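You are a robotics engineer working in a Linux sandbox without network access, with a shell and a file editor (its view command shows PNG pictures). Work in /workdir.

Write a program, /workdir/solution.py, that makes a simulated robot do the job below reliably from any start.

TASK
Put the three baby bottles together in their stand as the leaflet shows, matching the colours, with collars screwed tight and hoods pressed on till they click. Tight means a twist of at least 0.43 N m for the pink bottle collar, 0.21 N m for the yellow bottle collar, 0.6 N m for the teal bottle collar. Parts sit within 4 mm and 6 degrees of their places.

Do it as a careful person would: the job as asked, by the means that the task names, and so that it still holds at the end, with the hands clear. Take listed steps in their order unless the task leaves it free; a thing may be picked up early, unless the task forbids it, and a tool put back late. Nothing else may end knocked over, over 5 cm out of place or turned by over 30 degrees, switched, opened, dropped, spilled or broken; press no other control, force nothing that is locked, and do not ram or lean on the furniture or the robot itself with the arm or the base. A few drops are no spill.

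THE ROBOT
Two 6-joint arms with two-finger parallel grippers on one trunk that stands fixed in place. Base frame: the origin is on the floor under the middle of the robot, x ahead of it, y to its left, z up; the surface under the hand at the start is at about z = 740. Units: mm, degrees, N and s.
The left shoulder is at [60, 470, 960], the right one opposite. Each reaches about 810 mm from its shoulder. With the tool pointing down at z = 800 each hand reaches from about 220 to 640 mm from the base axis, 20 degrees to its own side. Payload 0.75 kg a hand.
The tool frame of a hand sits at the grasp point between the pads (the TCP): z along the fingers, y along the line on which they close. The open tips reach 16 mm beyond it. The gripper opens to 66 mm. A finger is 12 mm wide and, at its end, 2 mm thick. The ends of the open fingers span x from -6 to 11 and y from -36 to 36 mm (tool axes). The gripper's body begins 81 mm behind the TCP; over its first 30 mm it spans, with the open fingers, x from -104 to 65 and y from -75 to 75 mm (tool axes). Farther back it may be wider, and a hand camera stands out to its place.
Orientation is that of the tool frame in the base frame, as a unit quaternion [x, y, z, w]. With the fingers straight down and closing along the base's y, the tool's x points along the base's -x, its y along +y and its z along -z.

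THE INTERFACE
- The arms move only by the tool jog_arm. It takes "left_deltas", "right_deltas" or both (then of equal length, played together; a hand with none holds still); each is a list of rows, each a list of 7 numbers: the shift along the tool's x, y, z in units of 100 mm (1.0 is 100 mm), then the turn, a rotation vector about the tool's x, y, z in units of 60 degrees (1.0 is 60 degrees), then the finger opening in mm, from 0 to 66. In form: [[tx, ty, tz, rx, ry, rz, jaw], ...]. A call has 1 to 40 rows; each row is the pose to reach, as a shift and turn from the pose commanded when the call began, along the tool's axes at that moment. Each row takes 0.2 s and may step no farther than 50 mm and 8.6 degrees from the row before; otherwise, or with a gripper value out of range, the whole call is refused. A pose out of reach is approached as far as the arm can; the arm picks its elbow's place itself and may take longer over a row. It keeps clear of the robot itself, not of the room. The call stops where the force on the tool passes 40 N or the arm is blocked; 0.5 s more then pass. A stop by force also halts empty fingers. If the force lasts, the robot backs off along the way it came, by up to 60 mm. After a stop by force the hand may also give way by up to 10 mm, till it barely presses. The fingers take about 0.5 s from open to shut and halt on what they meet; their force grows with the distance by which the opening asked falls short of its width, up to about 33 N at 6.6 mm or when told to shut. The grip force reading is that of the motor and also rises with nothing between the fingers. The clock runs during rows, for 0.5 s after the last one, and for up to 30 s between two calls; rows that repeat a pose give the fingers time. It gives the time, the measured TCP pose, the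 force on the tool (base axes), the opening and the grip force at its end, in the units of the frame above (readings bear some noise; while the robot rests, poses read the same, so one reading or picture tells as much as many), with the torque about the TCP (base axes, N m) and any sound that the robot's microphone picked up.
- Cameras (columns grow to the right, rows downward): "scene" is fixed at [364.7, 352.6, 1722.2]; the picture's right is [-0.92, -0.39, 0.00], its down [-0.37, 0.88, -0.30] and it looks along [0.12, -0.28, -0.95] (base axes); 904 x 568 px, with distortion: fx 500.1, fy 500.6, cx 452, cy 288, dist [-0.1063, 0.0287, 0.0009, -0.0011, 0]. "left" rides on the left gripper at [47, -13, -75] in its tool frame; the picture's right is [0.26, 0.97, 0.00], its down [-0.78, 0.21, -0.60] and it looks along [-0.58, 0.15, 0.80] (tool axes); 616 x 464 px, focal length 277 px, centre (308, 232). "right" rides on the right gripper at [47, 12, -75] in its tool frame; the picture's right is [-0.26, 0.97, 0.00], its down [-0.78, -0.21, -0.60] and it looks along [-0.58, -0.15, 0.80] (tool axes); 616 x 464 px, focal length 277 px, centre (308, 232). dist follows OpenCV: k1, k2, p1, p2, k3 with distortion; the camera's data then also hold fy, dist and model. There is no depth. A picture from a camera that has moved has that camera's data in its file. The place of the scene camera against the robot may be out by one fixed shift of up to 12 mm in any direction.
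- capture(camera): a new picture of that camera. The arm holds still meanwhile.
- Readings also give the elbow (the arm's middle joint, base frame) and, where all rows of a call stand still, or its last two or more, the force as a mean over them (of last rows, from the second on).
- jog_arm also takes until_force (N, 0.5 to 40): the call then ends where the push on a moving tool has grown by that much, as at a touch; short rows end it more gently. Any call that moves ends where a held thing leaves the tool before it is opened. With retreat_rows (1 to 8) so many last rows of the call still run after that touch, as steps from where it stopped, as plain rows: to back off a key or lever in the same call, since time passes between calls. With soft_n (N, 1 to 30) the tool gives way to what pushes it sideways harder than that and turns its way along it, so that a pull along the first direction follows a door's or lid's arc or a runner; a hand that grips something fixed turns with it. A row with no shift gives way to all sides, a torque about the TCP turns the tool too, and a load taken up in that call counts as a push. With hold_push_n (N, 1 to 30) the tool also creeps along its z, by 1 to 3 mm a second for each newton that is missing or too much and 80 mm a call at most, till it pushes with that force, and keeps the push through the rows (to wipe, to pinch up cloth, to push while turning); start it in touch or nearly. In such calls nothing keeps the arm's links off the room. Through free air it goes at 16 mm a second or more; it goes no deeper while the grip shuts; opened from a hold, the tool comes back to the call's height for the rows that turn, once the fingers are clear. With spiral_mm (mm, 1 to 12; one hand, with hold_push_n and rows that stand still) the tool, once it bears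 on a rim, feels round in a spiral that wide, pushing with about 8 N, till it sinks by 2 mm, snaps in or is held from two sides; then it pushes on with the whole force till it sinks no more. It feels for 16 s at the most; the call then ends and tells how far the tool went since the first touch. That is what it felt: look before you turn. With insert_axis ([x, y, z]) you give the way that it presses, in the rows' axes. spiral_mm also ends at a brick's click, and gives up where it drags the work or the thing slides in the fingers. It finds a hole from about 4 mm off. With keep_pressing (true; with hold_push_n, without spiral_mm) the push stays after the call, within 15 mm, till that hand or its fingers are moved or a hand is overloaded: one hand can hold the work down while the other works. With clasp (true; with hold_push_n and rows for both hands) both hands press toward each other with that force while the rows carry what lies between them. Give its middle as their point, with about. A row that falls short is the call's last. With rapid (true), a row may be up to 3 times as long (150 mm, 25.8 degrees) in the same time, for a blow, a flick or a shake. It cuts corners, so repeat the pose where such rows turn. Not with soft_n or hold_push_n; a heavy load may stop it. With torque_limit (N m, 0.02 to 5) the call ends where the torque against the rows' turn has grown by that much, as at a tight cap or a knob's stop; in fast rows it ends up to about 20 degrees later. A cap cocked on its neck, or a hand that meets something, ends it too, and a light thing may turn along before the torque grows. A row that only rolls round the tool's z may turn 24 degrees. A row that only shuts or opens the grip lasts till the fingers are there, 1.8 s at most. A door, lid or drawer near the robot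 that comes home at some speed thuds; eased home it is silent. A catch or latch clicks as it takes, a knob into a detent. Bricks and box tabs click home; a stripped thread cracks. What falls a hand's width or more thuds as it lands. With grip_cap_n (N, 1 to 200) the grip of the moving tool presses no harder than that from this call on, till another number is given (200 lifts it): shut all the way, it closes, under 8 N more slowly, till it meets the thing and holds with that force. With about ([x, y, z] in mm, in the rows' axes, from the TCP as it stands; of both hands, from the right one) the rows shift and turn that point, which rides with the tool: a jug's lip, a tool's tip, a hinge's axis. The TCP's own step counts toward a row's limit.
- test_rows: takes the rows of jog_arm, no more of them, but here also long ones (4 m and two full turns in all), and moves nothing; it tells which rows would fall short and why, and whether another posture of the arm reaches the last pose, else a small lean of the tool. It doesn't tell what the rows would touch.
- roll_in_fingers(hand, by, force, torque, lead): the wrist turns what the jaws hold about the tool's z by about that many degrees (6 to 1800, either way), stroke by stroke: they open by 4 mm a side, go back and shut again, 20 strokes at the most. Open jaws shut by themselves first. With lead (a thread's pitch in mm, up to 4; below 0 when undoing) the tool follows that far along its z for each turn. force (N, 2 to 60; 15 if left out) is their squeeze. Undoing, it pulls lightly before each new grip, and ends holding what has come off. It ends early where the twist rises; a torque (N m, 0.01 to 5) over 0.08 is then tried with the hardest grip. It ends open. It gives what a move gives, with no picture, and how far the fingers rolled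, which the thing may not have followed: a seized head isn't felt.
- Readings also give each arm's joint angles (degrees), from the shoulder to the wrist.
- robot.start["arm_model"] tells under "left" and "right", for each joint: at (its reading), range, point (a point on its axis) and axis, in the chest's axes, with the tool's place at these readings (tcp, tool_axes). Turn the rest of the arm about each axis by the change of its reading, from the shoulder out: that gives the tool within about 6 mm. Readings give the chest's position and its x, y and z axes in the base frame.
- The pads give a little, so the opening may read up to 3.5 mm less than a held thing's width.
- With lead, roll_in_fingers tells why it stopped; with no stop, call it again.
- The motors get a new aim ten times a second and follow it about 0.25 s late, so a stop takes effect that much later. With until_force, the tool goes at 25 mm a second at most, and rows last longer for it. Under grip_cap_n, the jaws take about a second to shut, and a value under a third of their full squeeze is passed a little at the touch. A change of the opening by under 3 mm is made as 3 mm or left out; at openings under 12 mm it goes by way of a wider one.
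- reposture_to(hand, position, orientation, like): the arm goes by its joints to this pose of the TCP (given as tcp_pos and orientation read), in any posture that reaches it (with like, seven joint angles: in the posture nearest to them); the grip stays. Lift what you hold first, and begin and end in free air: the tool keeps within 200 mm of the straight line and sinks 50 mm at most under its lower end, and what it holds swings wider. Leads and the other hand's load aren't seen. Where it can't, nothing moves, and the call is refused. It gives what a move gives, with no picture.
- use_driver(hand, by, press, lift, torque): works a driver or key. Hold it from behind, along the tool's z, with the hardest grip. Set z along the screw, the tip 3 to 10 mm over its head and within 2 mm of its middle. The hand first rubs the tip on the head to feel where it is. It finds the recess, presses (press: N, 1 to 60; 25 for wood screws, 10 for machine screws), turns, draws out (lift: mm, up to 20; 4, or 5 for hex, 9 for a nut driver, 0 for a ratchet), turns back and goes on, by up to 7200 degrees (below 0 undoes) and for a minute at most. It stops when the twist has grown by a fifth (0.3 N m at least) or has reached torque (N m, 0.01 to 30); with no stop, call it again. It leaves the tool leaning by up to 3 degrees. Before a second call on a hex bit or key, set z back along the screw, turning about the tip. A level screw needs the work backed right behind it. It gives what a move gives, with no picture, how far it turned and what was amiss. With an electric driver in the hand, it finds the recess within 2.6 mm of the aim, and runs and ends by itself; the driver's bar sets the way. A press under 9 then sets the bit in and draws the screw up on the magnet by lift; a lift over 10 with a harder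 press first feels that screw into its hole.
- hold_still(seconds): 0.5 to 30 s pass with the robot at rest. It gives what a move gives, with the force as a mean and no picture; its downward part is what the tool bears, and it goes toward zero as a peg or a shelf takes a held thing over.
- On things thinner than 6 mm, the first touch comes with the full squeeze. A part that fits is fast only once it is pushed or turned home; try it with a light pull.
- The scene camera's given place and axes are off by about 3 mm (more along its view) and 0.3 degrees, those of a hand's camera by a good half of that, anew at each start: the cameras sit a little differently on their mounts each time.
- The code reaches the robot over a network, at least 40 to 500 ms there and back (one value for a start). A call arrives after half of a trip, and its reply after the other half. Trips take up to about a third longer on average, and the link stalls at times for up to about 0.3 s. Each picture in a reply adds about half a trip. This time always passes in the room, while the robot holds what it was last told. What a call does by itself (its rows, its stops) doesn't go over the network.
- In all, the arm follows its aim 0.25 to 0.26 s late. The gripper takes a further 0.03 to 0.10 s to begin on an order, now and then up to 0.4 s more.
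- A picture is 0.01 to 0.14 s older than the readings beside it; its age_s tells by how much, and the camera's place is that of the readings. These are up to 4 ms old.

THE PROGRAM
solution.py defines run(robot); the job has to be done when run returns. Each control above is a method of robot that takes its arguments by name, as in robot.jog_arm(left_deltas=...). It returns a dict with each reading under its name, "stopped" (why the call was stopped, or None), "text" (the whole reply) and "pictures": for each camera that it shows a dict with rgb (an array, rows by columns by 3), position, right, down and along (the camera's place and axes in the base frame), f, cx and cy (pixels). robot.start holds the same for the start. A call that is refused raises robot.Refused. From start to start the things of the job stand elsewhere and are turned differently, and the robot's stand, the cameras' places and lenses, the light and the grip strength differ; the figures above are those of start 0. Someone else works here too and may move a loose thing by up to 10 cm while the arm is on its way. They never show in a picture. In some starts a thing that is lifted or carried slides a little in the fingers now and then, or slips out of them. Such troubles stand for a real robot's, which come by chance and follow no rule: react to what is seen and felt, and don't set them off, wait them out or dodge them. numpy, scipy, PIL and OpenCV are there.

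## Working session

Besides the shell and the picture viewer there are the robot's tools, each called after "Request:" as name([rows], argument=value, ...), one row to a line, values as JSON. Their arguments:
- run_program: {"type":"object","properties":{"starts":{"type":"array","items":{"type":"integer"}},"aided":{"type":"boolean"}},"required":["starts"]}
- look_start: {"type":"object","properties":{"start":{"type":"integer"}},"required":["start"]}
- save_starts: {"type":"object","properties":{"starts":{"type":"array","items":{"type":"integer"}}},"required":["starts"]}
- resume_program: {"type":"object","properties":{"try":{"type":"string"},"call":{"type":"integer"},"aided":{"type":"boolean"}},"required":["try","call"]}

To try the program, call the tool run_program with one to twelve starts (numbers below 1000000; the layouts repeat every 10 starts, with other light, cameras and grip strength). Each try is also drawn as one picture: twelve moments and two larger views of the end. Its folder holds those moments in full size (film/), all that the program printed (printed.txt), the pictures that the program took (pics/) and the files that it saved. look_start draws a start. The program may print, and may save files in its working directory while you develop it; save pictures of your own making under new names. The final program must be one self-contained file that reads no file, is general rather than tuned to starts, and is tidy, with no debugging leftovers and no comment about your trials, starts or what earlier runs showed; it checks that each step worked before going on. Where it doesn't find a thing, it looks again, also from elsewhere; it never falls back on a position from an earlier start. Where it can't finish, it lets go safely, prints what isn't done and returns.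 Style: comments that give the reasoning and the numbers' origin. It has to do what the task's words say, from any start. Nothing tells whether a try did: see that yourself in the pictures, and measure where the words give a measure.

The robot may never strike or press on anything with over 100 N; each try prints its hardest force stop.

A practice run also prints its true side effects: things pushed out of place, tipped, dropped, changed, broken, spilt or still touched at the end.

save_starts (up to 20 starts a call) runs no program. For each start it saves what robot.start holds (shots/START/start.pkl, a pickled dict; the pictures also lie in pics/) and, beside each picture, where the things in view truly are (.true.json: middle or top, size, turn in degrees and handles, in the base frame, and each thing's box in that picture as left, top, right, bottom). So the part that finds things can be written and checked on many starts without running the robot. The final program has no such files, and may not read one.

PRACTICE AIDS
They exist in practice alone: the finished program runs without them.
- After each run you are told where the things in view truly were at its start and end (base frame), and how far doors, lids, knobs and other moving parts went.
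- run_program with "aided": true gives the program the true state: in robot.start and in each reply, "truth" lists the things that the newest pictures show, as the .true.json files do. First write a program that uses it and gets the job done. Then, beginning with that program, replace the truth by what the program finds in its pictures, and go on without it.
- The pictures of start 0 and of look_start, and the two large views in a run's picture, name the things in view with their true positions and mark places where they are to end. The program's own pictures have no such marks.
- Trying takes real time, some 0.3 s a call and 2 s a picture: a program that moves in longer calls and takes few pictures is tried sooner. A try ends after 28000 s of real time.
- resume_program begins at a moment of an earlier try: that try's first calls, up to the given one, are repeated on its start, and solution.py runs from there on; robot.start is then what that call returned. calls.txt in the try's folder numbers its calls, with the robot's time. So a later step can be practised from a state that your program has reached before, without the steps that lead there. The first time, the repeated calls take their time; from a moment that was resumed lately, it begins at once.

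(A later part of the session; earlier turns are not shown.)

```bash
cd /workdir && ls && wc -l src/*.py dev/* && cat src/a_head.py src/b_shapes.py src/c_belief.py
```

```text
dev
pics
runs
shots
solution.py
src
start0
tmp
    67 src/a_head.py
   203 src/b_shapes.py
    69 src/c_belief.py
   204 src/d_arm.py
   249 src/e_vision.py
   175 src/f_world.py
   127 src/g_moves.py
   352 src/h_job.py
     2 dev/all10.sh
   143 dev/b_arm_old.py
    29 dev/base0.py
    36 dev/base1.py
    80 dev/base2.py
    91 dev/base3.py
    42 dev/bundle.py
    51 dev/col1.py
    34 dev/dry.py
     1 dev/dry10.sh
    25 dev/e1.py
    13 dev/e10.py
    19 dev/e2.py
    18 dev/e3.py
    19 dev/e4.py
    17 dev/e5.py
    40 dev/e6.py
    13 dev/e7.py
    14 dev/e8.py
    21 dev/e9.py
    18 dev/fing.py
    50 dev/fingfit.py
    22 dev/harness.py
    30 dev/kin.py
    33 dev/layouts.py
     0 dev/masks.pkl
    14 dev/mont.py
    49 dev/off.py
    49 dev/poses0.pkl
    17 dev/s1.py
   137 dev/vis0.py
    28 dev/weak.py
  2601 total
"""Assembles three baby bottles in their stand.

Lengths are in mm and in the base frame; angles are in radians unless a name or a comment says degrees.
"""
from itertools import islice, permutations

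import cv2
import numpy as np
from scipy.spatial import ConvexHull
from scipy.spatial.transform import Rotation

DEG = np.pi / 180
UP = np.array([0., 0., 1.])


class Failed(Exception):
    """A step did not work; the text says which and why."""


def norm(v):
    return np.linalg.norm(v, axis=-1)


def unit(v):
    return v / (norm(v)[..., None] + 1e-12)


def turn(vector):
    return Rotation.from_rotvec(vector).as_matrix()


def turn_vector(matrix):
    return Rotation.from_matrix(matrix).as_rotvec()


def about(axis, angle):
    i, j = (axis + 1) % 3, (axis + 2) % 3
    matrix = np.zeros(np.shape(angle) + (3, 3))
    matrix[..., axis, axis] = 1
    matrix[..., i, i] = matrix[..., j, j] = np.cos(angle)
    matrix[..., j, i], matrix[..., i, j] = np.sin(angle), -np.sin(angle)
    return matrix


def about_y(angle):
    return about(1, angle)


def about_z(angle):
    return about(2, angle)


def pointing(yaw, tilt):
    """Tool axes with the fingers down, then swung by tilt toward the heading yaw; they close across that heading."""
    return about_z(yaw) @ about_y(np.pi - np.asarray(tilt))


def heading(v):
    return np.arctan2(v[..., 1], v[..., 0])


def wrap(angle):
    return (angle + np.pi) % (2 * np.pi) - np.pi


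def skew(v):
    return np.cross(np.eye(3), v)


# -------------------------------------------------------------------------------------------------------- shapes
# Sizes are measured from pictures of the parts and of the hand.

TABLE_Z = 740.
TRAY_FLOOR = 5.
STAND_SIZE = np.array([270., 84., 36.])
WELL_PITCH, WELL_RADIUS, WELL_FLOOR = 88., 28., 6.
COLOURS = ('pink', 'yellow', 'teal')

# Each material's look as logarithms of brightness, red/green and blue/green, all against the table top.
PAINTS = dict(table=(0, 0, 0), pink=(-.25, .45, .21), yellow=(-.4, .18, -.9), teal=(-.6, -.6, 0),
              amber=(-.25, .17, -.53), wood=(.02, .1, -.25), tray=(-.8, -.08, .13), glass=(-.2, -.04, .045),
              black=(-1.7, .07, -.09))
PAINTS |= {f'dark {name}': np.add(PAINTS[name], (-.8, 0, 0)) for name in COLOURS + ('wood',)}
PAINT = {name: i for i, name in enumerate(PAINTS)}
LOOKS = np.array(list(PAINTS.values()))
BEHIND = -1                         # stands for the paint of whatever lies behind an edge


def ring(radius, height, count=24):
    angle = np.arange(count) * 2 * np.pi / count
    return np.c_[radius * np.cos(angle), radius * np.sin(angle), np.full(count, height)]


def box(xs, ys, zs):
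    return np.array([(x, y, z) for x in xs for y in ys for z in zs], float)


def circle_edge(radius, height):
    points = ring(radius, height, 48)
    return points, np.cross(UP, points) * 2 * np.pi / 48


def straight_edge(a, b, step=5.):
    a, b = np.array(a, float), np.array(b, float)
    count = int(norm(b - a) / step) + 1
    return a + (np.arange(count)[:, None] + .5) / count * (b - a), np.tile((b - a) / count, (count, 1))


class Shape:
    """A union of convex solids, each given as (corners, paint). Holes are painted on: (middle, radius, paint, rim's).

    `edges(eye)` yields the lines that a camera at `eye` can see, as (points, steps along the line, paint inside,
    paint outside, which points count). The inside is on the left of the steps.
    """
    vagueness = .25                 # how far the real thing may differ from this model

    def __init__(self, solids, holes=()):
        self.holes = holes
        solids = solids + [(np.vstack([ring(radius, -1), ring(radius, .1)]) + middle, paint)
                           for middle, radius, paint, _ in holes]
        planes = [np.unique(ConvexHull(corners).equations.round(4), axis=0) for corners, _ in solids]
        self.solids, self.paints = solids, np.array([PAINT[paint] for _, paint in solids])
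        self.firsts = np.cumsum([0] + [len(p) for p in planes[:-1]])
        self.normals, self.offsets = np.vstack(planes)[:, :3], np.vstack(planes)[:, 3]
        self.corners = np.vstack([corners for corners, _ in solids])
        self.middle = (self.corners.min(0) + self.corners.max(0)) / 2
        self.radius = norm(self.corners - self.middle).max()

    def skin(self, step):
        """Points all over the surface, about a step apart."""
        points = [self.corners]
        for corners, _ in self.solids:
            for a, b, c in corners[ConvexHull(corners).simplices]:
                t = np.linspace(0, 1, int(2 * max(norm(b - a), norm(c - a)) / step) + 2)
                points += [a + u * (b - a) + t[t <= 1.001 - u, None] * (c - a) for u in t]
        points = np.vstack(points)
        return points[np.unique((points / step).round(), axis=0, return_index=True)[1]]

    def edges(self, eye):
        for middle, radius, paint, rim in self.holes:
            points, steps = circle_edge(radius, 0)
            yield points + middle, -steps, rim, paint, True

    def distance(self, points):
        return np.maximum.reduceat(points @ self.normals.T + self.offsets, self.firsts, axis=-1).min(-1)

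    def hit(self, eye, rays):
        """How far each ray goes till it enters the shape, and the paint there."""
        slope = rays @ self.normals.T + 1e-9
        depth = -(self.normals @ eye + self.offsets) / slope
        enter = np.maximum.reduceat(np.where(slope < 0, depth, 0), self.firsts, axis=1)
        leave = np.minimum.reduceat(np.where(slope > 0, depth, np.inf), self.firsts, axis=1)
        depth = np.where((enter > 0) & (enter < leave), enter, np.inf)
        return depth.min(1), self.paints[depth.argmin(1)]


class Turned(Shape):
    """A body of revolution, from (radius, height) points; each stretch has the paint last named."""

    def __init__(self, *profile, holes=()):
        self.profile, self.skins = [], []
        for item in profile:
            if isinstance(item, str):
                paint = item
            else:
                self.profile.append(item)
                self.skins.append(paint)
        self.stretches = list(zip(self.profile, self.profile[1:], self.skins[1:]))
        self.height = self.profile[-1][1]
        super().__init__([(np.vstack([ring(*a), ring(*b)]), paint) for a, b, paint in self.stretches if b[1] > a[1]],
                         holes)

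    def edges(self, eye):
        yield from super().edges(eye)
        around, away, last = unit(ring(1, 0, 48)), norm(eye[:2]) + 1e-6, None
        for (r0, z0), (r1, z1), paint in self.stretches:
            rise, taper = z1 - z0, r0 - r1
            front = rise * (around @ eye - r0) + taper * (eye[2] - z0) > 0
            if last:
                points, steps = circle_edge(r0, z0)
                yield points, steps, paint, None, front & ~last[0]
                yield points, -steps, last[1], None, last[0] & ~front
                yield points, steps, paint, last[1], front & last[0] & (paint != last[1])
            last = front, paint
            cosine = (r0 - taper * (eye[2] - z0) / rise) / away if rise > 2 else 1
            for side in (1, -1) if abs(cosine) < 1 else ():
                out = about_z(heading(eye) + side * np.arccos(cosine))[:, 0]
                points, steps = straight_edge(r0 * out + z0 * UP, r1 * out + z1 * UP, 3.)
                yield points, side * steps, paint, None, True


class Stand(Shape):
    def __init__(self):
        x, y, z = STAND_SIZE / [2, 2, 1]
        self.outline = np.array([(x, y, 0), (-x, y, 0), (-x, -y, 0), (x, -y, 0)])
        self.wells = np.outer([-1, 0, 1], [WELL_PITCH, 0, 0])
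        super().__init__([(box((-x, x), (-y, y), (z - .1, z)), 'wood'), (box((-x, x), (-y, y), (0, z - .1)), 'dark wood')],
                         [(well + z * UP, WELL_RADIUS, 'dark wood', 'wood') for well in self.wells])

    def edges(self, eye):
        yield from super().edges(eye)
        top = STAND_SIZE[2] * UP
        for a, b in zip(self.outline, np.roll(self.outline, -1, axis=0)):
            front = np.cross(b - a, UP) @ (eye - a) > 0
            yield *straight_edge(a + top, b + top), 'wood', 'dark wood' if front else None, True
            yield *straight_edge(a, b), 'dark wood', None, front


class Tray(Shape):
    vagueness = 1.
    HALF, RIM, CORNER = np.array([85., 130., 0.]), 12.4, 20.4

    def __init__(self):
        bends = ring(self.CORNER, 0, 12)
        self.outline = np.vstack([np.roll(bends, -3 * i, axis=0)[:4] + (self.HALF - self.CORNER) * [x, y, 0]
                                  for i, (x, y) in enumerate(((1, 1), (-1, 1), (-1, -1), (1, -1)))])
        slab = lambda corners, top: (np.vstack([corners, corners + top * UP]), 'tray')
        sides = [np.roll(self.outline, -4 * i - 2, axis=0)[:4] for i in range(4)]
        super().__init__([slab(self.outline, TRAY_FLOOR)] + [slab(side, self.RIM) for side in sides])

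    def edges(self, eye):
        """Only the rim's far sides: the near ones merge with their shadows."""
        rim = self.outline + self.RIM * UP
        for a, b in zip(rim, np.roll(rim, -1, axis=0)):
            yield *straight_edge(a, b, 8.), 'tray', None, unit(np.cross(b - a, UP)) @ unit(eye - a) < .15


class Finger(Shape):
    """In tool axes, with the pad's face at y = 0; `side` is the sign of y on which the finger lies."""
    vagueness = .15
    BLADE = np.array([(8.4, 0, 15.6), (-1, -.1, 16.95), (8.33, 2.51, 15.64), (-1, 2.5, 16.9),
                      (21, 4, -43), (-22.24, 5.65, -43), (20.62, 26.43, -43), (-22, 26.4, -43)])
    ROOT = np.vstack([BLADE[4:], box((-26, 29), (5, 32), (-51, -72))])

    def __init__(self, side):
        self.side = side
        super().__init__([(corners * [1, side, 1], 'black') for corners in (self.BLADE, self.ROOT)])

    def edges(self, eye):
        """The two long edges that stand out as the hand's own camera sees them."""
        corners = self.BLADE * [1, self.side, 1]
        for a, b in ((6, 2), (1, 5)):
            points, steps = straight_edge(corners[a], corners[b], 3.)
            yield points, self.side * steps, 'black', None, (points[:, 2] > -18) & (points[:, 2] < 14)


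def part_shape(kind, colour):
    return {'bottle': lambda: Turned('glass', (0, 0), (27, 0), (27, 69.2), colour, (27, 84.1), 'glass', (27, 87),
                                     (17.5, 106), (17.5, 118), (0, 118)),
            'teat': lambda: Turned('amber', (0, 0), (12.6, 0), (12.6, 7.3), (17.5, 7.3), (17.5, 10.3), (12.6, 10.3),
                                   (12.6, 19.2), (5.3, 30.1), (5.3, 39.5), (3.2, 43), (0, 43)),
            'collar': lambda: Turned(colour, (0, 0), (23.7, 0), (23.7, 13.1), (20.2, 13.1), (20.2, 19), (19.2, 20),
                                     (0, 20), holes=[(20 * UP, 13.4, f'dark {colour}', colour)]),
            'hood': lambda: Turned(colour, (0, 0), (23.2, 0), (22.4, 31.6), (20.9, 37.8), (12.2, 43), (0, 43)),
            }[kind]()


# The gripper's body in tool axes: slide rail, spare camera block, wrist, and the camera on its own side.
def palm_shape(side):
    return Shape([(corners, 'black') for corners in (
        box((-28, 32), (-76, 76), (-120, -72)), box((-111, -25), (-22, 22), (-130, -81)),
        box((-30, 30), (-32, 32), (-230, -120)), box((25, 66), (-2 * side, 28 * side), (-97, -70)))])


def link_shape(length):
    return Shape([(np.vstack([ring(45, -35, 8), ring(45, length + 35, 8)]), 'black')])


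TABLE = Shape([(box((175, 1000), (-900, 900), (TABLE_Z - 50, TABLE_Z)), 'table')])
PLATFORM = Shape([(box((-300, 175), (-700, 700), (600, 833)), 'black')])       # what the arms stand on


# ------------------------------------------------------------------------------------------- what is known, and how well

class Belief:
    """The errors of all poses and of both arms form one Gaussian, so a look at one thing also tells of the others.

    Each member owns some of its columns, and can `nudge` itself by a correction.
    """

    def __init__(self):
        self.cov, self.members = np.zeros((0, 0)), []

    def enrol(self, member, sigmas):
        first = len(self.cov)
        self.cov = np.pad(self.cov, (0, len(sigmas)))
        self.cov[first:, first:] = np.diag(np.square(sigmas))
        self.members.append(member)
        return slice(first, len(self.cov))

    def nudge(self, correction):
        for member in self.members:
            member.nudge(correction[member.columns])


class Body:
    """Something with a pose in the frame of its parent: an arm, another body, or None for the base frame."""

    def __init__(self, belief, name, shape=None, paint='black'):
        self.belief, self.name, self.shape, self.paint = belief, name, shape, paint
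        self.columns = belief.enrol(self, np.zeros(6))
        self.parent, self.at, self.axes = None, np.zeros(3), np.eye(3)

    def put(self, parent, at, axes, shift, swing, pivot=None):
        """Starts afresh at a pose, with the doubts given as for `loosen`."""
        self.parent, self.at, self.axes = parent, np.array(at, float), axes
        self.belief.cov[self.columns] = self.belief.cov[:, self.columns] = 0
        return self.loosen(shift, swing, pivot)

    def loosen(self, shift, swing, pivot=None):
        """Adds doubt: sigmas along, and in degrees about, the parent's axes; the swing is about `pivot`."""
        root = np.eye(6)
        if pivot is not None:
            root[:3, 3:] = skew(pivot - self.at)
        root = root * np.r_[shift * np.ones(3), swing * np.full(3, DEG)]
        self.belief.cov[self.columns, self.columns] += root @ root.T
        return self

    def nudge(self, correction):
        self.at, self.axes = self.at + correction[:3], turn(correction[3:]) @ self.axes

    def frame(self):
        return self.parent.pose() if self.parent else (np.zeros(3), np.eye(3))

    def pose(self):
        at, axes = self.frame()
        return at + axes @ self.at, axes @ self.axes

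    def point(self, height=0.):
        at, axes = self.pose()
        return at + height * axes[:, 2]

    def motion(self, point):
        """How the errors shift a point that rides on this body (three rows), and turn the body (three rows)."""
        jac = self.parent.motion(point) if self.parent else np.zeros((6, len(self.belief.cov)))
        at, axes = self.frame()
        lever = skew(at + axes @ self.at - point)
        jac[:, self.columns] += np.block([[axes, lever @ axes], [np.zeros((3, 3)), axes]])
        return jac
```

```bash
cd /workdir && cat src/d_arm.py src/e_vision.py
```

```text
# ---------------------------------------------------------------------------------------------------------- arms

class Arm:
    """One arm: its kinematics, what the pictures have taught about its errors, and its moves.

    Joint angles are kept in a plain z-y-y-z-y-z form, which has a closed inverse. `read` are the angles at the
    motors, `q` the true ones.
    """
    # Friction lets a joint rest anywhere in a band round its command. Half widths and middles of these bands, as
    # small steps of the joints to and fro show them; one shoulder carries the whole arm and has the widest.
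    BAND = np.array([.17, 1.05, .40, .25, .12, .20]) * DEG
    BAND_MIDDLE = np.array([0, .5, -.2, 0, .3, 0]) * DEG
    STIFFNESS = np.array([43, 165, 200, 10, 37, 10.4]) * 1000       # N mm a radian, from pressing on a fixed thing
    # Sigmas of the errors; together they make the 2 to 6 degrees by which the hand may differ from its reading.
    OFFSET = np.array([1.5, 1.5, 1.5, 2.5, 2.5, 2.5]) * DEG
    SAG = np.array([0, 1, 1, 2, 2, 0]) * DEG / 1000
    PLAY = np.array([.06, .06, .06, .15, .15, .15]) * DEG
    PLAY_TRAVEL = 10 * DEG          # a joint forgets its play over about this much travel

    def __init__(self, robot, belief, name):
        self.robot, self.belief, self.name = robot, belief, name
        model = robot.start['arm_model'][name]
        chest, origin = np.transpose(robot.start['chest axes']), robot.start['chest position']
        self.used = [i for i, (low, high) in enumerate(model['range']) if high > low]
        points = np.array(model['point'])[self.used] @ chest.T + origin
        tcp = chest @ model['tcp'] + origin
        self.shoulder = points[1]
        self.links = norm(np.diff([points[1], points[2], points[4], tcp], axis=0))
        # Errors, learnt from pictures: joint offsets, sag per lever arm, play that comes and goes, shift of the base.
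        self.errors = np.zeros(21)
        self.offset, self.sag, self.play, self.shift = np.split(self.errors, [6, 12, 18])
        self.columns = belief.enrol(self, np.r_[self.OFFSET, self.SAG, self.PLAY, 4, 4, 3])
        q = self.inverse(tcp, chest @ np.transpose(model['tool_axes']))
        self.sign = np.sign(np.sum(self.chain(q)[3] * (np.array(model['axis'])[self.used] @ chest.T), axis=1))
        self.zero = q - self.sign * np.radians(model['at'])[self.used]
        self.limits = np.sort(self.zero + self.sign * np.radians(model['range'])[self.used].T, axis=0)
        self.lag = np.zeros(6)          # where each joint stands in its friction band
        self.jaw = 66.
        self.read = q
        side = -1 if name == 'left' else 1
        self.palm = palm_shape(side)
        self.link_shapes = [link_shape(length) for length in self.links[:2]]
        self.fingers = [Body(belief, 'finger', Finger(y)).put(self, (0, 0, 0), np.eye(3), 0, 0) for y in (-1, 1)]
        self.skins = [self.palm.skin(14)] + [finger.shape.skin(6) for finger in self.fingers]
        self.held, self.heard = None, ''
        self.note(robot.start)

    def chain(self, q):
        """TCP, tool axes, and a point on and the direction of each joint axis, for one or many postures."""
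        q = np.asarray(q)
        frame, point, points, axes = np.eye(3), self.shoulder + np.zeros(q.shape[:-1] + (3,)), [], []
        for i, length in enumerate((0, self.links[0], self.links[1], 0, 0, self.links[2])):
            pitch = i in (1, 2, 4)
            frame = frame @ (about_y if pitch else about_z)(q[..., i])
            points.append(point)
            axes.append(frame[..., 1 if pitch else 2])
            point = point + length * frame[..., 2]
        return point, frame, np.stack(points, -2), np.stack(axes, -2)

    def jacobian(self, q):
        tcp, _, points, axes = self.chain(q)
        return np.concatenate([np.cross(axes, tcp[..., None, :] - points), axes], -1).swapaxes(-1, -2)

    def inverse(self, tcp, axes):
        """The elbow-up posture with the forearm rolled least; nan where the pose is out of reach."""
        upper, fore, hand = self.links
        wrist = tcp - hand * axes[..., 2] - self.shoulder - self.shift
        span = norm(wrist)
        bend = (span ** 2 - upper ** 2 - fore ** 2) / (2 * upper * fore)
        elbow = np.arccos(np.where(abs(bend) <= 1, bend, np.nan))
        lean = np.arccos(wrist[..., 2] / span) - np.arctan2(fore * np.sin(elbow), upper + fore * np.cos(elbow))
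        waist = heading(wrist)
        rest = (about_z(waist) @ about_y(np.nan_to_num(lean + elbow))).swapaxes(-1, -2) @ axes
        roll = (heading(rest[..., 2]) + np.pi / 2) % np.pi - np.pi / 2
        rest = about_z(-roll) @ rest
        pitch = np.arctan2(rest[..., 0, 2], rest[..., 2, 2])
        return np.stack([waist, lean, elbow, roll, pitch, np.arctan2(rest[..., 1, 0], rest[..., 1, 1])], -1)

    def allows(self, q, spare=2 * DEG):
        """Whether postures are within the joints' ranges, and clear of the stretched elbow's singularity."""
        return ((q > self.limits[0] + spare) & (q < self.limits[1] - spare)).all(-1) & (q[..., 2] > 16 * DEG)

    def bearing(self, point):
        return heading(point - self.shoulder)

    def error(self, q):
        """True minus read joint angles. A joint sags with the lever of the hand's weight about it."""
        return self.offset + self.sag * self.jacobian(q)[..., 2, :] + self.play * self.memory(q)

    def memory(self, q):
        return np.exp(-abs(q - self.read) / self.PLAY_TRAVEL)

    def nudge(self, correction):
        self.errors += correction

    def motion(self, point):
        """As Body.motion, for the hand."""
        joints = self.jacobian(self.q)
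        joints[:3] += skew(self.pose()[0] - point) @ joints[3:]
        jac = np.zeros((6, len(self.belief.cov)))
        jac[:, self.columns] = np.c_[joints, joints * self.jacobian(self.read)[2], joints, np.eye(6, 3)]
        return jac

    def solids(self):
        """The arm's own pieces as (shape, position, axes, owner)."""
        q = self.q
        joints = self.chain(q)[2] + self.shift
        links = [(shape, joints[i], about_z(q[0]) @ about_y(q[1:i + 1].sum()), self)
                 for i, shape in zip((1, 2), self.link_shapes)]
        return links + [(self.palm, *self.pose(), self)] + [(f.shape, *f.pose(), f) for f in self.fingers]

    @property
    def q(self):
        return self.read + self.error(self.read)

    def pose(self, q=None):
        tcp, axes = self.chain(self.q if q is None else q)[:2]
        return tcp + self.shift, axes

    def note(self, reply):
        """Takes in a reply. Joint and tool readings are both rounded, so the two are averaged by their steps."""
        get = lambda key: np.array(reply[f'{self.name}_{key}'], float)
        q = self.zero + self.sign * np.radians(get('joint angles'))[self.used]
        tcp, axes = self.chain(q)[:2]
        miss = np.r_[get('tcp_pos') - tcp, turn_vector(Rotation.from_quat(get('orientation')).as_matrix() @ axes.T)]
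        weight = 1 / np.repeat([.15, .055 * DEG], 3)
        jac = self.jacobian(q) * weight[:, None]
        q = q + np.linalg.solve(jac.T @ jac + np.eye(6) / (.03 * DEG) ** 2, jac.T @ (weight * miss))
        kept, play, cov = self.memory(q), np.arange(12, 18) + self.columns.start, self.belief.cov
        self.play *= kept
        cov[play] *= kept[:, None]
        cov[:, play] *= kept
        cov[play, play] += (1 - kept ** 2) * self.PLAY ** 2
        self.read = q
        self.force, self.torque, self.gap = get('wrist_force'), get('wrist_torque'), float(get('finger_gap'))
        self.reply = reply
        for finger in self.fingers:
            finger.at[1] = finger.shape.side * self.gap / 2

    def jog(self, rows, **options):
        self.note(self.robot.jog_arm(**{f'{self.name}_deltas': np.asarray(rows, float).tolist()}, **options))
        self.heard += ''.join(line for line in self.reply['text'].splitlines() if line.startswith('heard'))
        return self.reply['stopped']

    def command(self, aims, **options):
        """Sends motor aims as rows. Returns why the call was stopped, or None."""
        before, aim = self.read, self.aim
        start, start_axes = self.chain(aim)[:2]
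        tcp, axes = self.chain(aims)[:2]
        rows = np.c_[(tcp - start) @ start_axes / 100, turn_vector(start_axes.T @ axes) / (60 * DEG),
                     np.full(len(aims), self.jaw)]
        stopped = self.jog(rows, **options)
        # After a stop the robot aims at where it stands.
        self.lag = np.zeros(6) if stopped else self.lag + self.read - before - (aims[-1] - aim)
        return stopped

    def follow(self, path, free=True):
        """Runs through true postures, aiming ahead of each joint by its friction band."""
        for piece in np.array_split(path, 1 + len(path) // 36):
            before, lag, aims = self.read, self.lag, []
            wanted = piece - self.error(piece)
            steps = np.diff(np.vstack([before, wanted]), axis=0)
            for q, step in zip(wanted, steps):
                # The factor crosses a band within a twelfth of its width, so a joint that hardly moves is left be.
                lag = np.clip(lag - 12 * step, -self.BAND, self.BAND)
                aims.append(q - lag - self.BAND_MIDDLE)
            stopped = self.command(np.array(aims + aims[-1:]))
            if stopped:
                return stopped
            if free:
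                moved = (self.read - before) * np.sign(steps[-1]) > .25 * DEG
                self.lag = np.where(moved, -np.sign(steps[-1]) * self.BAND, np.clip(self.lag, -self.BAND, self.BAND))
        return None

    def line(self, start, tcp, axes, step=15.):
        """Postures along a straight line from the posture start to a pose."""
        first, first_axes = self.pose(start)
        swing = turn_vector(axes @ first_axes.T)
        count = int(max(norm(tcp - first) / step, norm(swing) / (4 * DEG))) + 1
        t = np.arange(1, count + 1)[:, None] / count
        return self.inverse(first + t * (tcp - first), turn(t * swing) @ first_axes)

    def sweep(self, start, end):
        """Postures along a straight line of the joints, in steps of at most 30 mm and 6 degrees of the tool."""
        tcp, axes = self.chain(np.linspace(start, end, 21))[:2]
        turns = norm(turn_vector(axes[1:] @ axes[:-1].swapaxes(1, 2)))
        count = int(20 * max(norm(np.diff(tcp, axis=0)).max() / 30, turns.max() / (6 * DEG))) + 1
        return np.linspace(start, end, count + 1)[1:]

    @property
    def aim(self):
        return self.read - self.lag - self.BAND_MIDDLE

    def grip(self, jaw, force=200):
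        self.jaw, before = jaw, self.read
        self.jog([[0, 0, 0, 0, 0, 0, jaw]] * 3, grip_cap_n=force)
        self.lag = self.lag + self.read - before

    def roll(self, angle, step, **options):
        """Turns the last joint alone, clockwise as the hand looks; `step` is the turn per row."""
        count = int(np.ceil(abs(angle) / step))
        return self.command(self.aim + np.outer(np.arange(1, count + 1) / count, np.eye(6)[5] * angle), **options)


# ------------------------------------------------------------------------------------------------------ pictures

CONTRAST = np.array([.15, 1., 1.])  # shading changes brightness far more than hue, so brightness counts little


def likeness(looks, paint):
    """1 for a pixel that looks like the paint, 0 for one that does not. Light bleaches a hue, and shade deepens it."""
    paint, chroma = LOOKS[paint], looks[..., 1:]
    strength = np.sum(chroma * paint[..., 1:], axis=-1) / (norm(paint[..., 1:]) ** 2 + 1e-6)
    nearest = paint[..., 1:] * np.clip(strength, np.clip(.35 - looks[..., 0], .15, .45), 2.2)[..., None]
    off = norm(chroma - nearest) / (.08 + .2 * norm(nearest))
    return np.exp(-.5 * (off ** 2 + (looks[..., 0] - paint[..., 0]) ** 2))


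class Camera(Body):
    def __init__(self, robot, belief, name, arm=None):
        super().__init__(belief, name)
        picture = robot.start['pictures'][name]
        at, axes = arm.pose() if arm else (np.zeros(3), np.eye(3))
        view = turn(turn_vector(np.transpose([picture[key] for key in ('right', 'down', 'along')])))
        # The stated errors of the mounts; the scene camera has a shift of up to 12 mm on top.
        self.put(arm, (picture['position'] - at) @ axes, axes.T @ view, *(([1.3, 1.3, 2.2], .15) if arm else (7., .3)))
        self.whites = []            # the table's colour in its pictures so far


class Edges:
    """Points on a thing's visible edges: in its own frame, with their normals in the picture, paints and weights."""

    def __init__(self, points, normals, inside, outside, weights):
        self.points, self.normals, self.inside, self.outside, self.weights = points, normals, inside, outside, weights


class View:
    """One picture, with the means to fit the models of things to it."""
    BORDER = 60                     # room for what straightening the lens pushes outward

    def __init__(self, camera, picture, solids):
        self.camera, self.solids = camera, solids
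        rgb, self.valid = picture['rgb'], np.ones(picture['rgb'].shape[:2], np.uint8)
        self.focal = np.array([picture['f'], picture.get('fy', picture['f'])])
        self.centre = np.array([picture['cx'], picture['cy']]) - .5
        if picture.get('dist') is not None:
            lens = lambda centre: np.r_[np.c_[np.diag(self.focal), centre], [[0, 0, 1]]]
            maps = cv2.initUndistortRectifyMap(lens(self.centre), np.array(picture['dist']), None,
                                               lens(self.centre + self.BORDER),
                                               tuple(n + 2 * self.BORDER for n in rgb.shape[1::-1]), cv2.CV_32FC1)
            rgb, self.valid = cv2.remap(rgb, *maps, cv2.INTER_CUBIC), cv2.remap(self.valid, *maps, cv2.INTER_NEAREST)
            self.centre = self.centre + self.BORDER
        self.valid = cv2.erode(self.valid, np.ones((11, 11)), borderType=cv2.BORDER_CONSTANT, borderValue=0)
        self.rgb = cv2.GaussianBlur(rgb.astype(np.float32), (0, 0), .7)
        self.refresh()
        # 200 is a well lit table; the 12 keeps the grain of dark pixels from passing for colour.
        logs = np.log((self.rgb * (200 / self.white()).astype(np.float32) + 12) / 212)
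        self.looks = np.dstack([logs.mean(2), logs[..., 0] - logs[..., 1], logs[..., 2] - logs[..., 1]])

    def refresh(self):
        self.eye, self.axes = self.camera.pose()
        self.scene = self.solids()

    def white(self):
        """The bare table's colour, which takes out the camera's cast and exposure."""
        pixels = np.mgrid[8:self.rgb.shape[1]:16, 8:self.rgb.shape[0]:16].reshape(2, -1).T
        depth, paint, _ = self.trace(pixels)
        spots = self.eye + self.rays(pixels) * np.minimum(depth, 1e4)[:, None]
        near = (spots[:, 0] > 200) & (spots[:, 0] < 680) & (abs(spots[:, 1]) < 500)
        colours = self.sample(self.rgb, pixels)[(paint == PAINT['table']) & near & self.shows(pixels)]
        if len(colours) > 100 or not self.camera.whites:
            colours = colours if len(colours) > 10 else self.rgb.reshape(-1, 3)
            self.camera.whites.append(np.median(colours[colours.sum(1) >= np.median(colours.sum(1))], axis=0) * .96)
        return np.median(self.camera.whites[-7:], axis=0)

    def project(self, points):
        local = (points - self.eye) @ self.axes
        return local[..., :2] / np.maximum(local[..., 2:], 5) * self.focal + self.centre

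    def rays(self, pixels):
        return unit(np.c_[(pixels - self.centre) / self.focal, np.ones(len(pixels))]) @ self.axes.T

    def shows(self, pixels):
        return self.sample(self.valid, pixels, cv2.INTER_NEAREST) > 0

    @staticmethod
    def sample(image, pixels, how=cv2.INTER_LINEAR):
        grid = np.asarray(pixels, np.float32).reshape((-1,) + pixels.shape[-2:])
        values = cv2.remap(image, grid, None, how, borderMode=cv2.BORDER_REPLICATE)
        return values.reshape(pixels.shape[:-1] + image.shape[2:])

    def trace(self, pixels, instead=None):
        """Depth, paint and owner of what the model has at these pixels; `instead` is a solid in another place."""
        rays = self.rays(pixels)
        depth, paint = np.full(len(rays), np.inf), np.full(len(rays), PAINT['table'])
        owners = np.full(len(rays), None)
        scene = [solid for solid in self.scene if solid[3] is not instead[3]] + [instead] if instead else self.scene
        for shape, at, axes, owner in scene:
            middle = at + axes @ shape.middle - self.eye
            near = np.flatnonzero(middle @ middle - np.maximum(rays @ middle, 0) ** 2 < shape.radius ** 2)
            if len(near):
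                far, skin = shape.hit((self.eye - at) @ axes, rays[near] @ axes)
                first = far < depth[near]
                depth[near[first]], paint[near[first]], owners[near[first]] = far[first], skin[first], owner
        return depth, paint, owners

    def edges(self, thing, at, axes):
        """The edges that the thing would show at this pose, or None."""
        parts = [(points[k], steps[k], np.full(k.sum(), PAINT[inside]), np.full(k.sum(), PAINT.get(outside, BEHIND)))
                 for points, steps, inside, outside, counts in thing.shape.edges((self.eye - at) @ axes)
                 for k in [np.broadcast_to(counts, len(points))]]
        local, steps, inside, outside = map(np.concatenate, zip(*parts))
        points = at + local @ axes.T
        pixels = self.project(points)
        keep = ((points - self.eye) @ self.axes[:, 2] > 20) & self.shows(pixels)
        if keep.sum() < 4:
            return None
        local, steps, inside, outside, points, pixels = (a[keep] for a in (local, steps, inside, outside, points, pixels))
        along = (self.project(points + .1 * steps @ axes.T) - pixels) * 10
        normals = unit(along[:, ::-1] * [-1, 1])
        traced = self.trace(np.vstack([pixels, pixels - 2 * normals, pixels + 2.5 * normals]),
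                            (thing.shape, at, axes, thing))
        depth, paint, owners = (a.reshape(3, -1) for a in traced)
        behind = depth - norm(points - self.eye)
        keep = ((behind[0] > -3) & (owners[1] == thing) & (paint[1] == inside)
                & np.where(outside == BEHIND, behind[2] > -3, (paint[2] == outside) & (owners[2] == thing)))
        # A point counts by the stretch of edge it stands for, and by the contrast to be expected there.
        contrast = np.sqrt((LOOKS[inside] - LOOKS[paint[2]]) ** 2 @ CONTRAST)
        weights = np.minimum(norm(along) / 4, 1.5) * np.minimum(contrast / .3, 1)
        weights[(inside == PAINT['glass']) & (outside == BEHIND)] *= .4
        keep &= contrast > .05
        return Edges(*(a[keep] for a in (local, normals, inside, paint[2], weights))) if keep.sum() > 3 else None

    def response(self, edges, pixels, reach=2.):
        """For pixels[edge point, place]: from 0 to 1, how like the expected edge the picture is there."""
        step = reach * edges.normals[:, None]
        inner, outer = self.sample(self.looks, pixels - step), self.sample(self.looks, pixels + step)
        expected = LOOKS[edges.inside] - LOOKS[edges.outside]
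        probe = expected * CONTRAST / (expected ** 2 @ CONTRAST)[:, None]
        share = ((inner - outer) @ probe[:, :, None])[..., 0]
        share = np.where(edges.inside[:, None] == PAINT['glass'], abs(share), share)    # glass is lighter or darker
        return np.clip(3 * share - .2, 0, 1) * np.minimum(1.5 * likeness(inner, edges.inside[:, None]), 1)

    def slopes(self, points, middle):
        """Pixels per shift of, and turn about, `middle`: [point, pixel axis, 6]."""
        local = (points - self.eye) @ self.axes
        shift = (self.axes.T[:2] - (local[:, :2] / local[:, 2:])[..., None] * self.axes[:, 2])
        shift = shift * (self.focal / local[:, 2:])[..., None]
        return np.concatenate([shift, np.cross((points - middle)[:, None], shift)], axis=2)

    def scatter(self, edges, at, axes, middle, root):
        """Tries poses drawn from the doubt (root @ root.T), and narrows down on the best. Gives its twist."""
        some = slice(None, None, 1 + len(edges.points) // 90)
        few = Edges(*(a[some] for a in vars(edges).values()))
        points = at + few.points @ axes.T
        pixels, slopes = self.project(points), self.slopes(points, middle) @ root
        best, spread, random = np.zeros(6), 1.3 * np.eye(6), np.random.default_rng(0)
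        for _ in range(5):
            blur = np.sqrt(np.mean(norm(slopes @ spread) ** 2))
            if blur < 1:
                break
            tries = best + random.normal(size=(int(np.clip(30 * blur ** 2, 150, 2500)), 6)) @ spread.T
            tries[0] = best
            found = self.response(few, pixels[:, None] + (slopes @ tries.T).swapaxes(1, 2), np.clip(blur / 4, 2, 4))
            order = np.argsort(.01 * norm(tries) ** 2 - few.weights @ found / few.weights.sum())
            best = tries[order[0]]
            spread = np.linalg.cholesky(.3 * np.cov(tries[order[:12]].T) + .06 * spread @ spread.T)
        return root @ best

    def snap(self, edges, pixels, reach):
        """Looks along each normal for the edge. Gives where it is and how sure that is."""
        steps = np.arange(-reach - 1, reach + 1.01, .5)
        line = pixels[:, None] + steps[:, None] * edges.normals[:, None]
        colours = self.sample(self.rgb, line)
        sharp, like = norm(colours[:, 2:] - colours[:, :-2]), self.response(edges, line[:, 1:-1])
        peaks = (sharp[:, 1:-1] >= sharp[:, :-2]) & (sharp[:, 1:-1] >= sharp[:, 2:])
        merit = peaks * (np.sqrt(sharp) * like)[:, 1:-1] * np.exp(-.5 * (steps[2:-2] / reach) ** 2)
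        rows, k = np.arange(len(pixels)), merit.argmax(1) + 1
        a, b, c = (sharp[rows, k + i] for i in (-1, 0, 1))
        place = steps[k + 1] + np.clip(.25 * (a - c) / np.minimum(a - 2 * b + c, -1e-3), -.5, .5)
        return pixels + place[:, None] * edges.normals, like[rows, k] * np.minimum(b / 6, 1) * (merit.max(1) > 0)

    def evidence(self, fit, at, axes, middle, slack=.7):
        """Information matrix and vector of a fit on the thing's twist, with stray edge points weighted down."""
        points = at + fit.points @ axes.T
        misses = np.sum((fit.pixels - self.project(points)) * fit.normals, axis=1)
        slopes = np.sum(self.slopes(points, middle) * fit.normals[..., None], axis=1)
        agree = fit.sure / (1 + (misses / (2 * slack)) ** 2) ** 2
        fit.shown = fit.sure / (1 + (misses / 1.8) ** 4)
        weighted = slopes.T * fit.weights * agree / slack ** 2
        return weighted @ slopes, weighted @ misses

    def vagueness(self, thing, middle):
        """What no number of edge points can average out: the model's errors and a third of a pixel."""
        sigma = np.hypot(thing.shape.vagueness, norm(middle - self.eye) / self.focal[0] / 3)
        return np.diag(np.repeat([sigma, sigma / thing.shape.radius], 3) ** 2)

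    def fit(self, thing, at, axes, doubt):
        """Fits the thing near a pose; `doubt` is the covariance of a twist about its middle. None if it is hidden."""
        middle = at + axes @ thing.shape.middle
        moved = lambda twist: (middle + twist[:3] + turn(twist[3:]) @ (at - middle), turn(twist[3:]) @ axes)
        doubt = doubt + self.vagueness(thing, middle)
        fit = self.edges(thing, at, axes)
        if not fit:
            return None
        twist = self.scatter(fit, at, axes, middle, np.linalg.cholesky(doubt))
        for reach in (4, 3, 2):
            fit = self.edges(thing, *moved(twist)) if reach != 3 and twist.any() else fit
            if not fit:
                return None
            here, turned = moved(twist)
            fit.pixels, fit.sure = self.snap(fit, self.project(here + fit.points @ turned.T), reach)
            for _ in range(2):
                matrix, vector = self.evidence(fit, *moved(twist), middle + twist[:3], reach / 3)
                twist = np.linalg.solve(np.eye(6) + doubt @ matrix, doubt @ (vector + matrix @ twist))
        # Glass alone is no proof: only the band tells one bottle from another.
        telling = fit.weights * ((fit.inside != PAINT['glass']) | (fit.outside == PAINT.get(thing.paint)))
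        fit.thing, fit.pose, fit.extent = thing, moved(twist), 4 * telling.sum()
        fit.quality = min(weights @ fit.shown / (weights.sum() + 1e-6) for weights in (telling, fit.weights))
        fit.surprise = np.sqrt(twist @ np.linalg.solve(doubt, twist))
        return fit

    def fill(self, fit):
        """How far the picture has the thing's own colour within the outline; this tells a hood from a collar."""
        thing, (at, axes) = fit.thing, fit.pose
        corners = self.project(at + thing.shape.corners @ axes.T)
        pixels = corners.min(0) + np.ptp(corners, axis=0) * np.mgrid[:1:24j, :1:24j].reshape(2, -1).T
        _, paint, owners = self.trace(pixels, (thing.shape, at, axes, thing))
        own = (owners == thing) & (paint == PAINT[thing.paint]) & self.shows(pixels)
        like = likeness(self.sample(self.looks, pixels), PAINT[thing.paint])[own]
        return np.minimum(2.5 * like, 1).sum() / (own.sum() + 1e-6)

    def spots(self, paint, height, size):
        """Likely places of a patch of a paint and size at a height, as (position, yaw), the best first."""
        cell, corner = 4., np.array([180., -620.])
        grid = np.mgrid[:170, :310].transpose(1, 2, 0) * cell + corner
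        points = np.dstack([grid, np.full(grid.shape[:2], height)])
        pixels = self.project(points)
        seen = self.shows(pixels) & ((points - self.eye) @ self.axes[:, 2] > 20)
        looks = self.sample(self.looks, pixels)
        plan = seen * likeness(looks, PAINT[paint]) * (1 - likeness(looks, PAINT['table']))
        span = int(norm(np.array(size)) / 2 / cell) + 5
        offsets = np.mgrid[-span:span + 1, -span:span + 1].transpose(1, 2, 0) * cell
        yaws, scores = np.arange(0, 180, 5 if size[0] != size[1] else 180) * DEG, []
        for yaw in yaws:
            out = (abs(offsets @ about_z(yaw)[:2, :2]) - np.array(size) / 2).max(2)
            patch, border = (out < 0) & (out > -25), (out > 4) & (out < 16)
            scores.append(cv2.filter2D(plan, -1, patch / patch.sum() - border / border.sum()))
        score, yaw = np.max(scores, axis=0), yaws[np.argmax(scores, axis=0)]
        peaks = np.argwhere((score == cv2.dilate(score, np.ones((11, 11)))) & (score > .04) & seen)
        return [(points[i, j], yaw[i, j]) for i, j in sorted(peaks, key=lambda p: -score[tuple(p)])]
```

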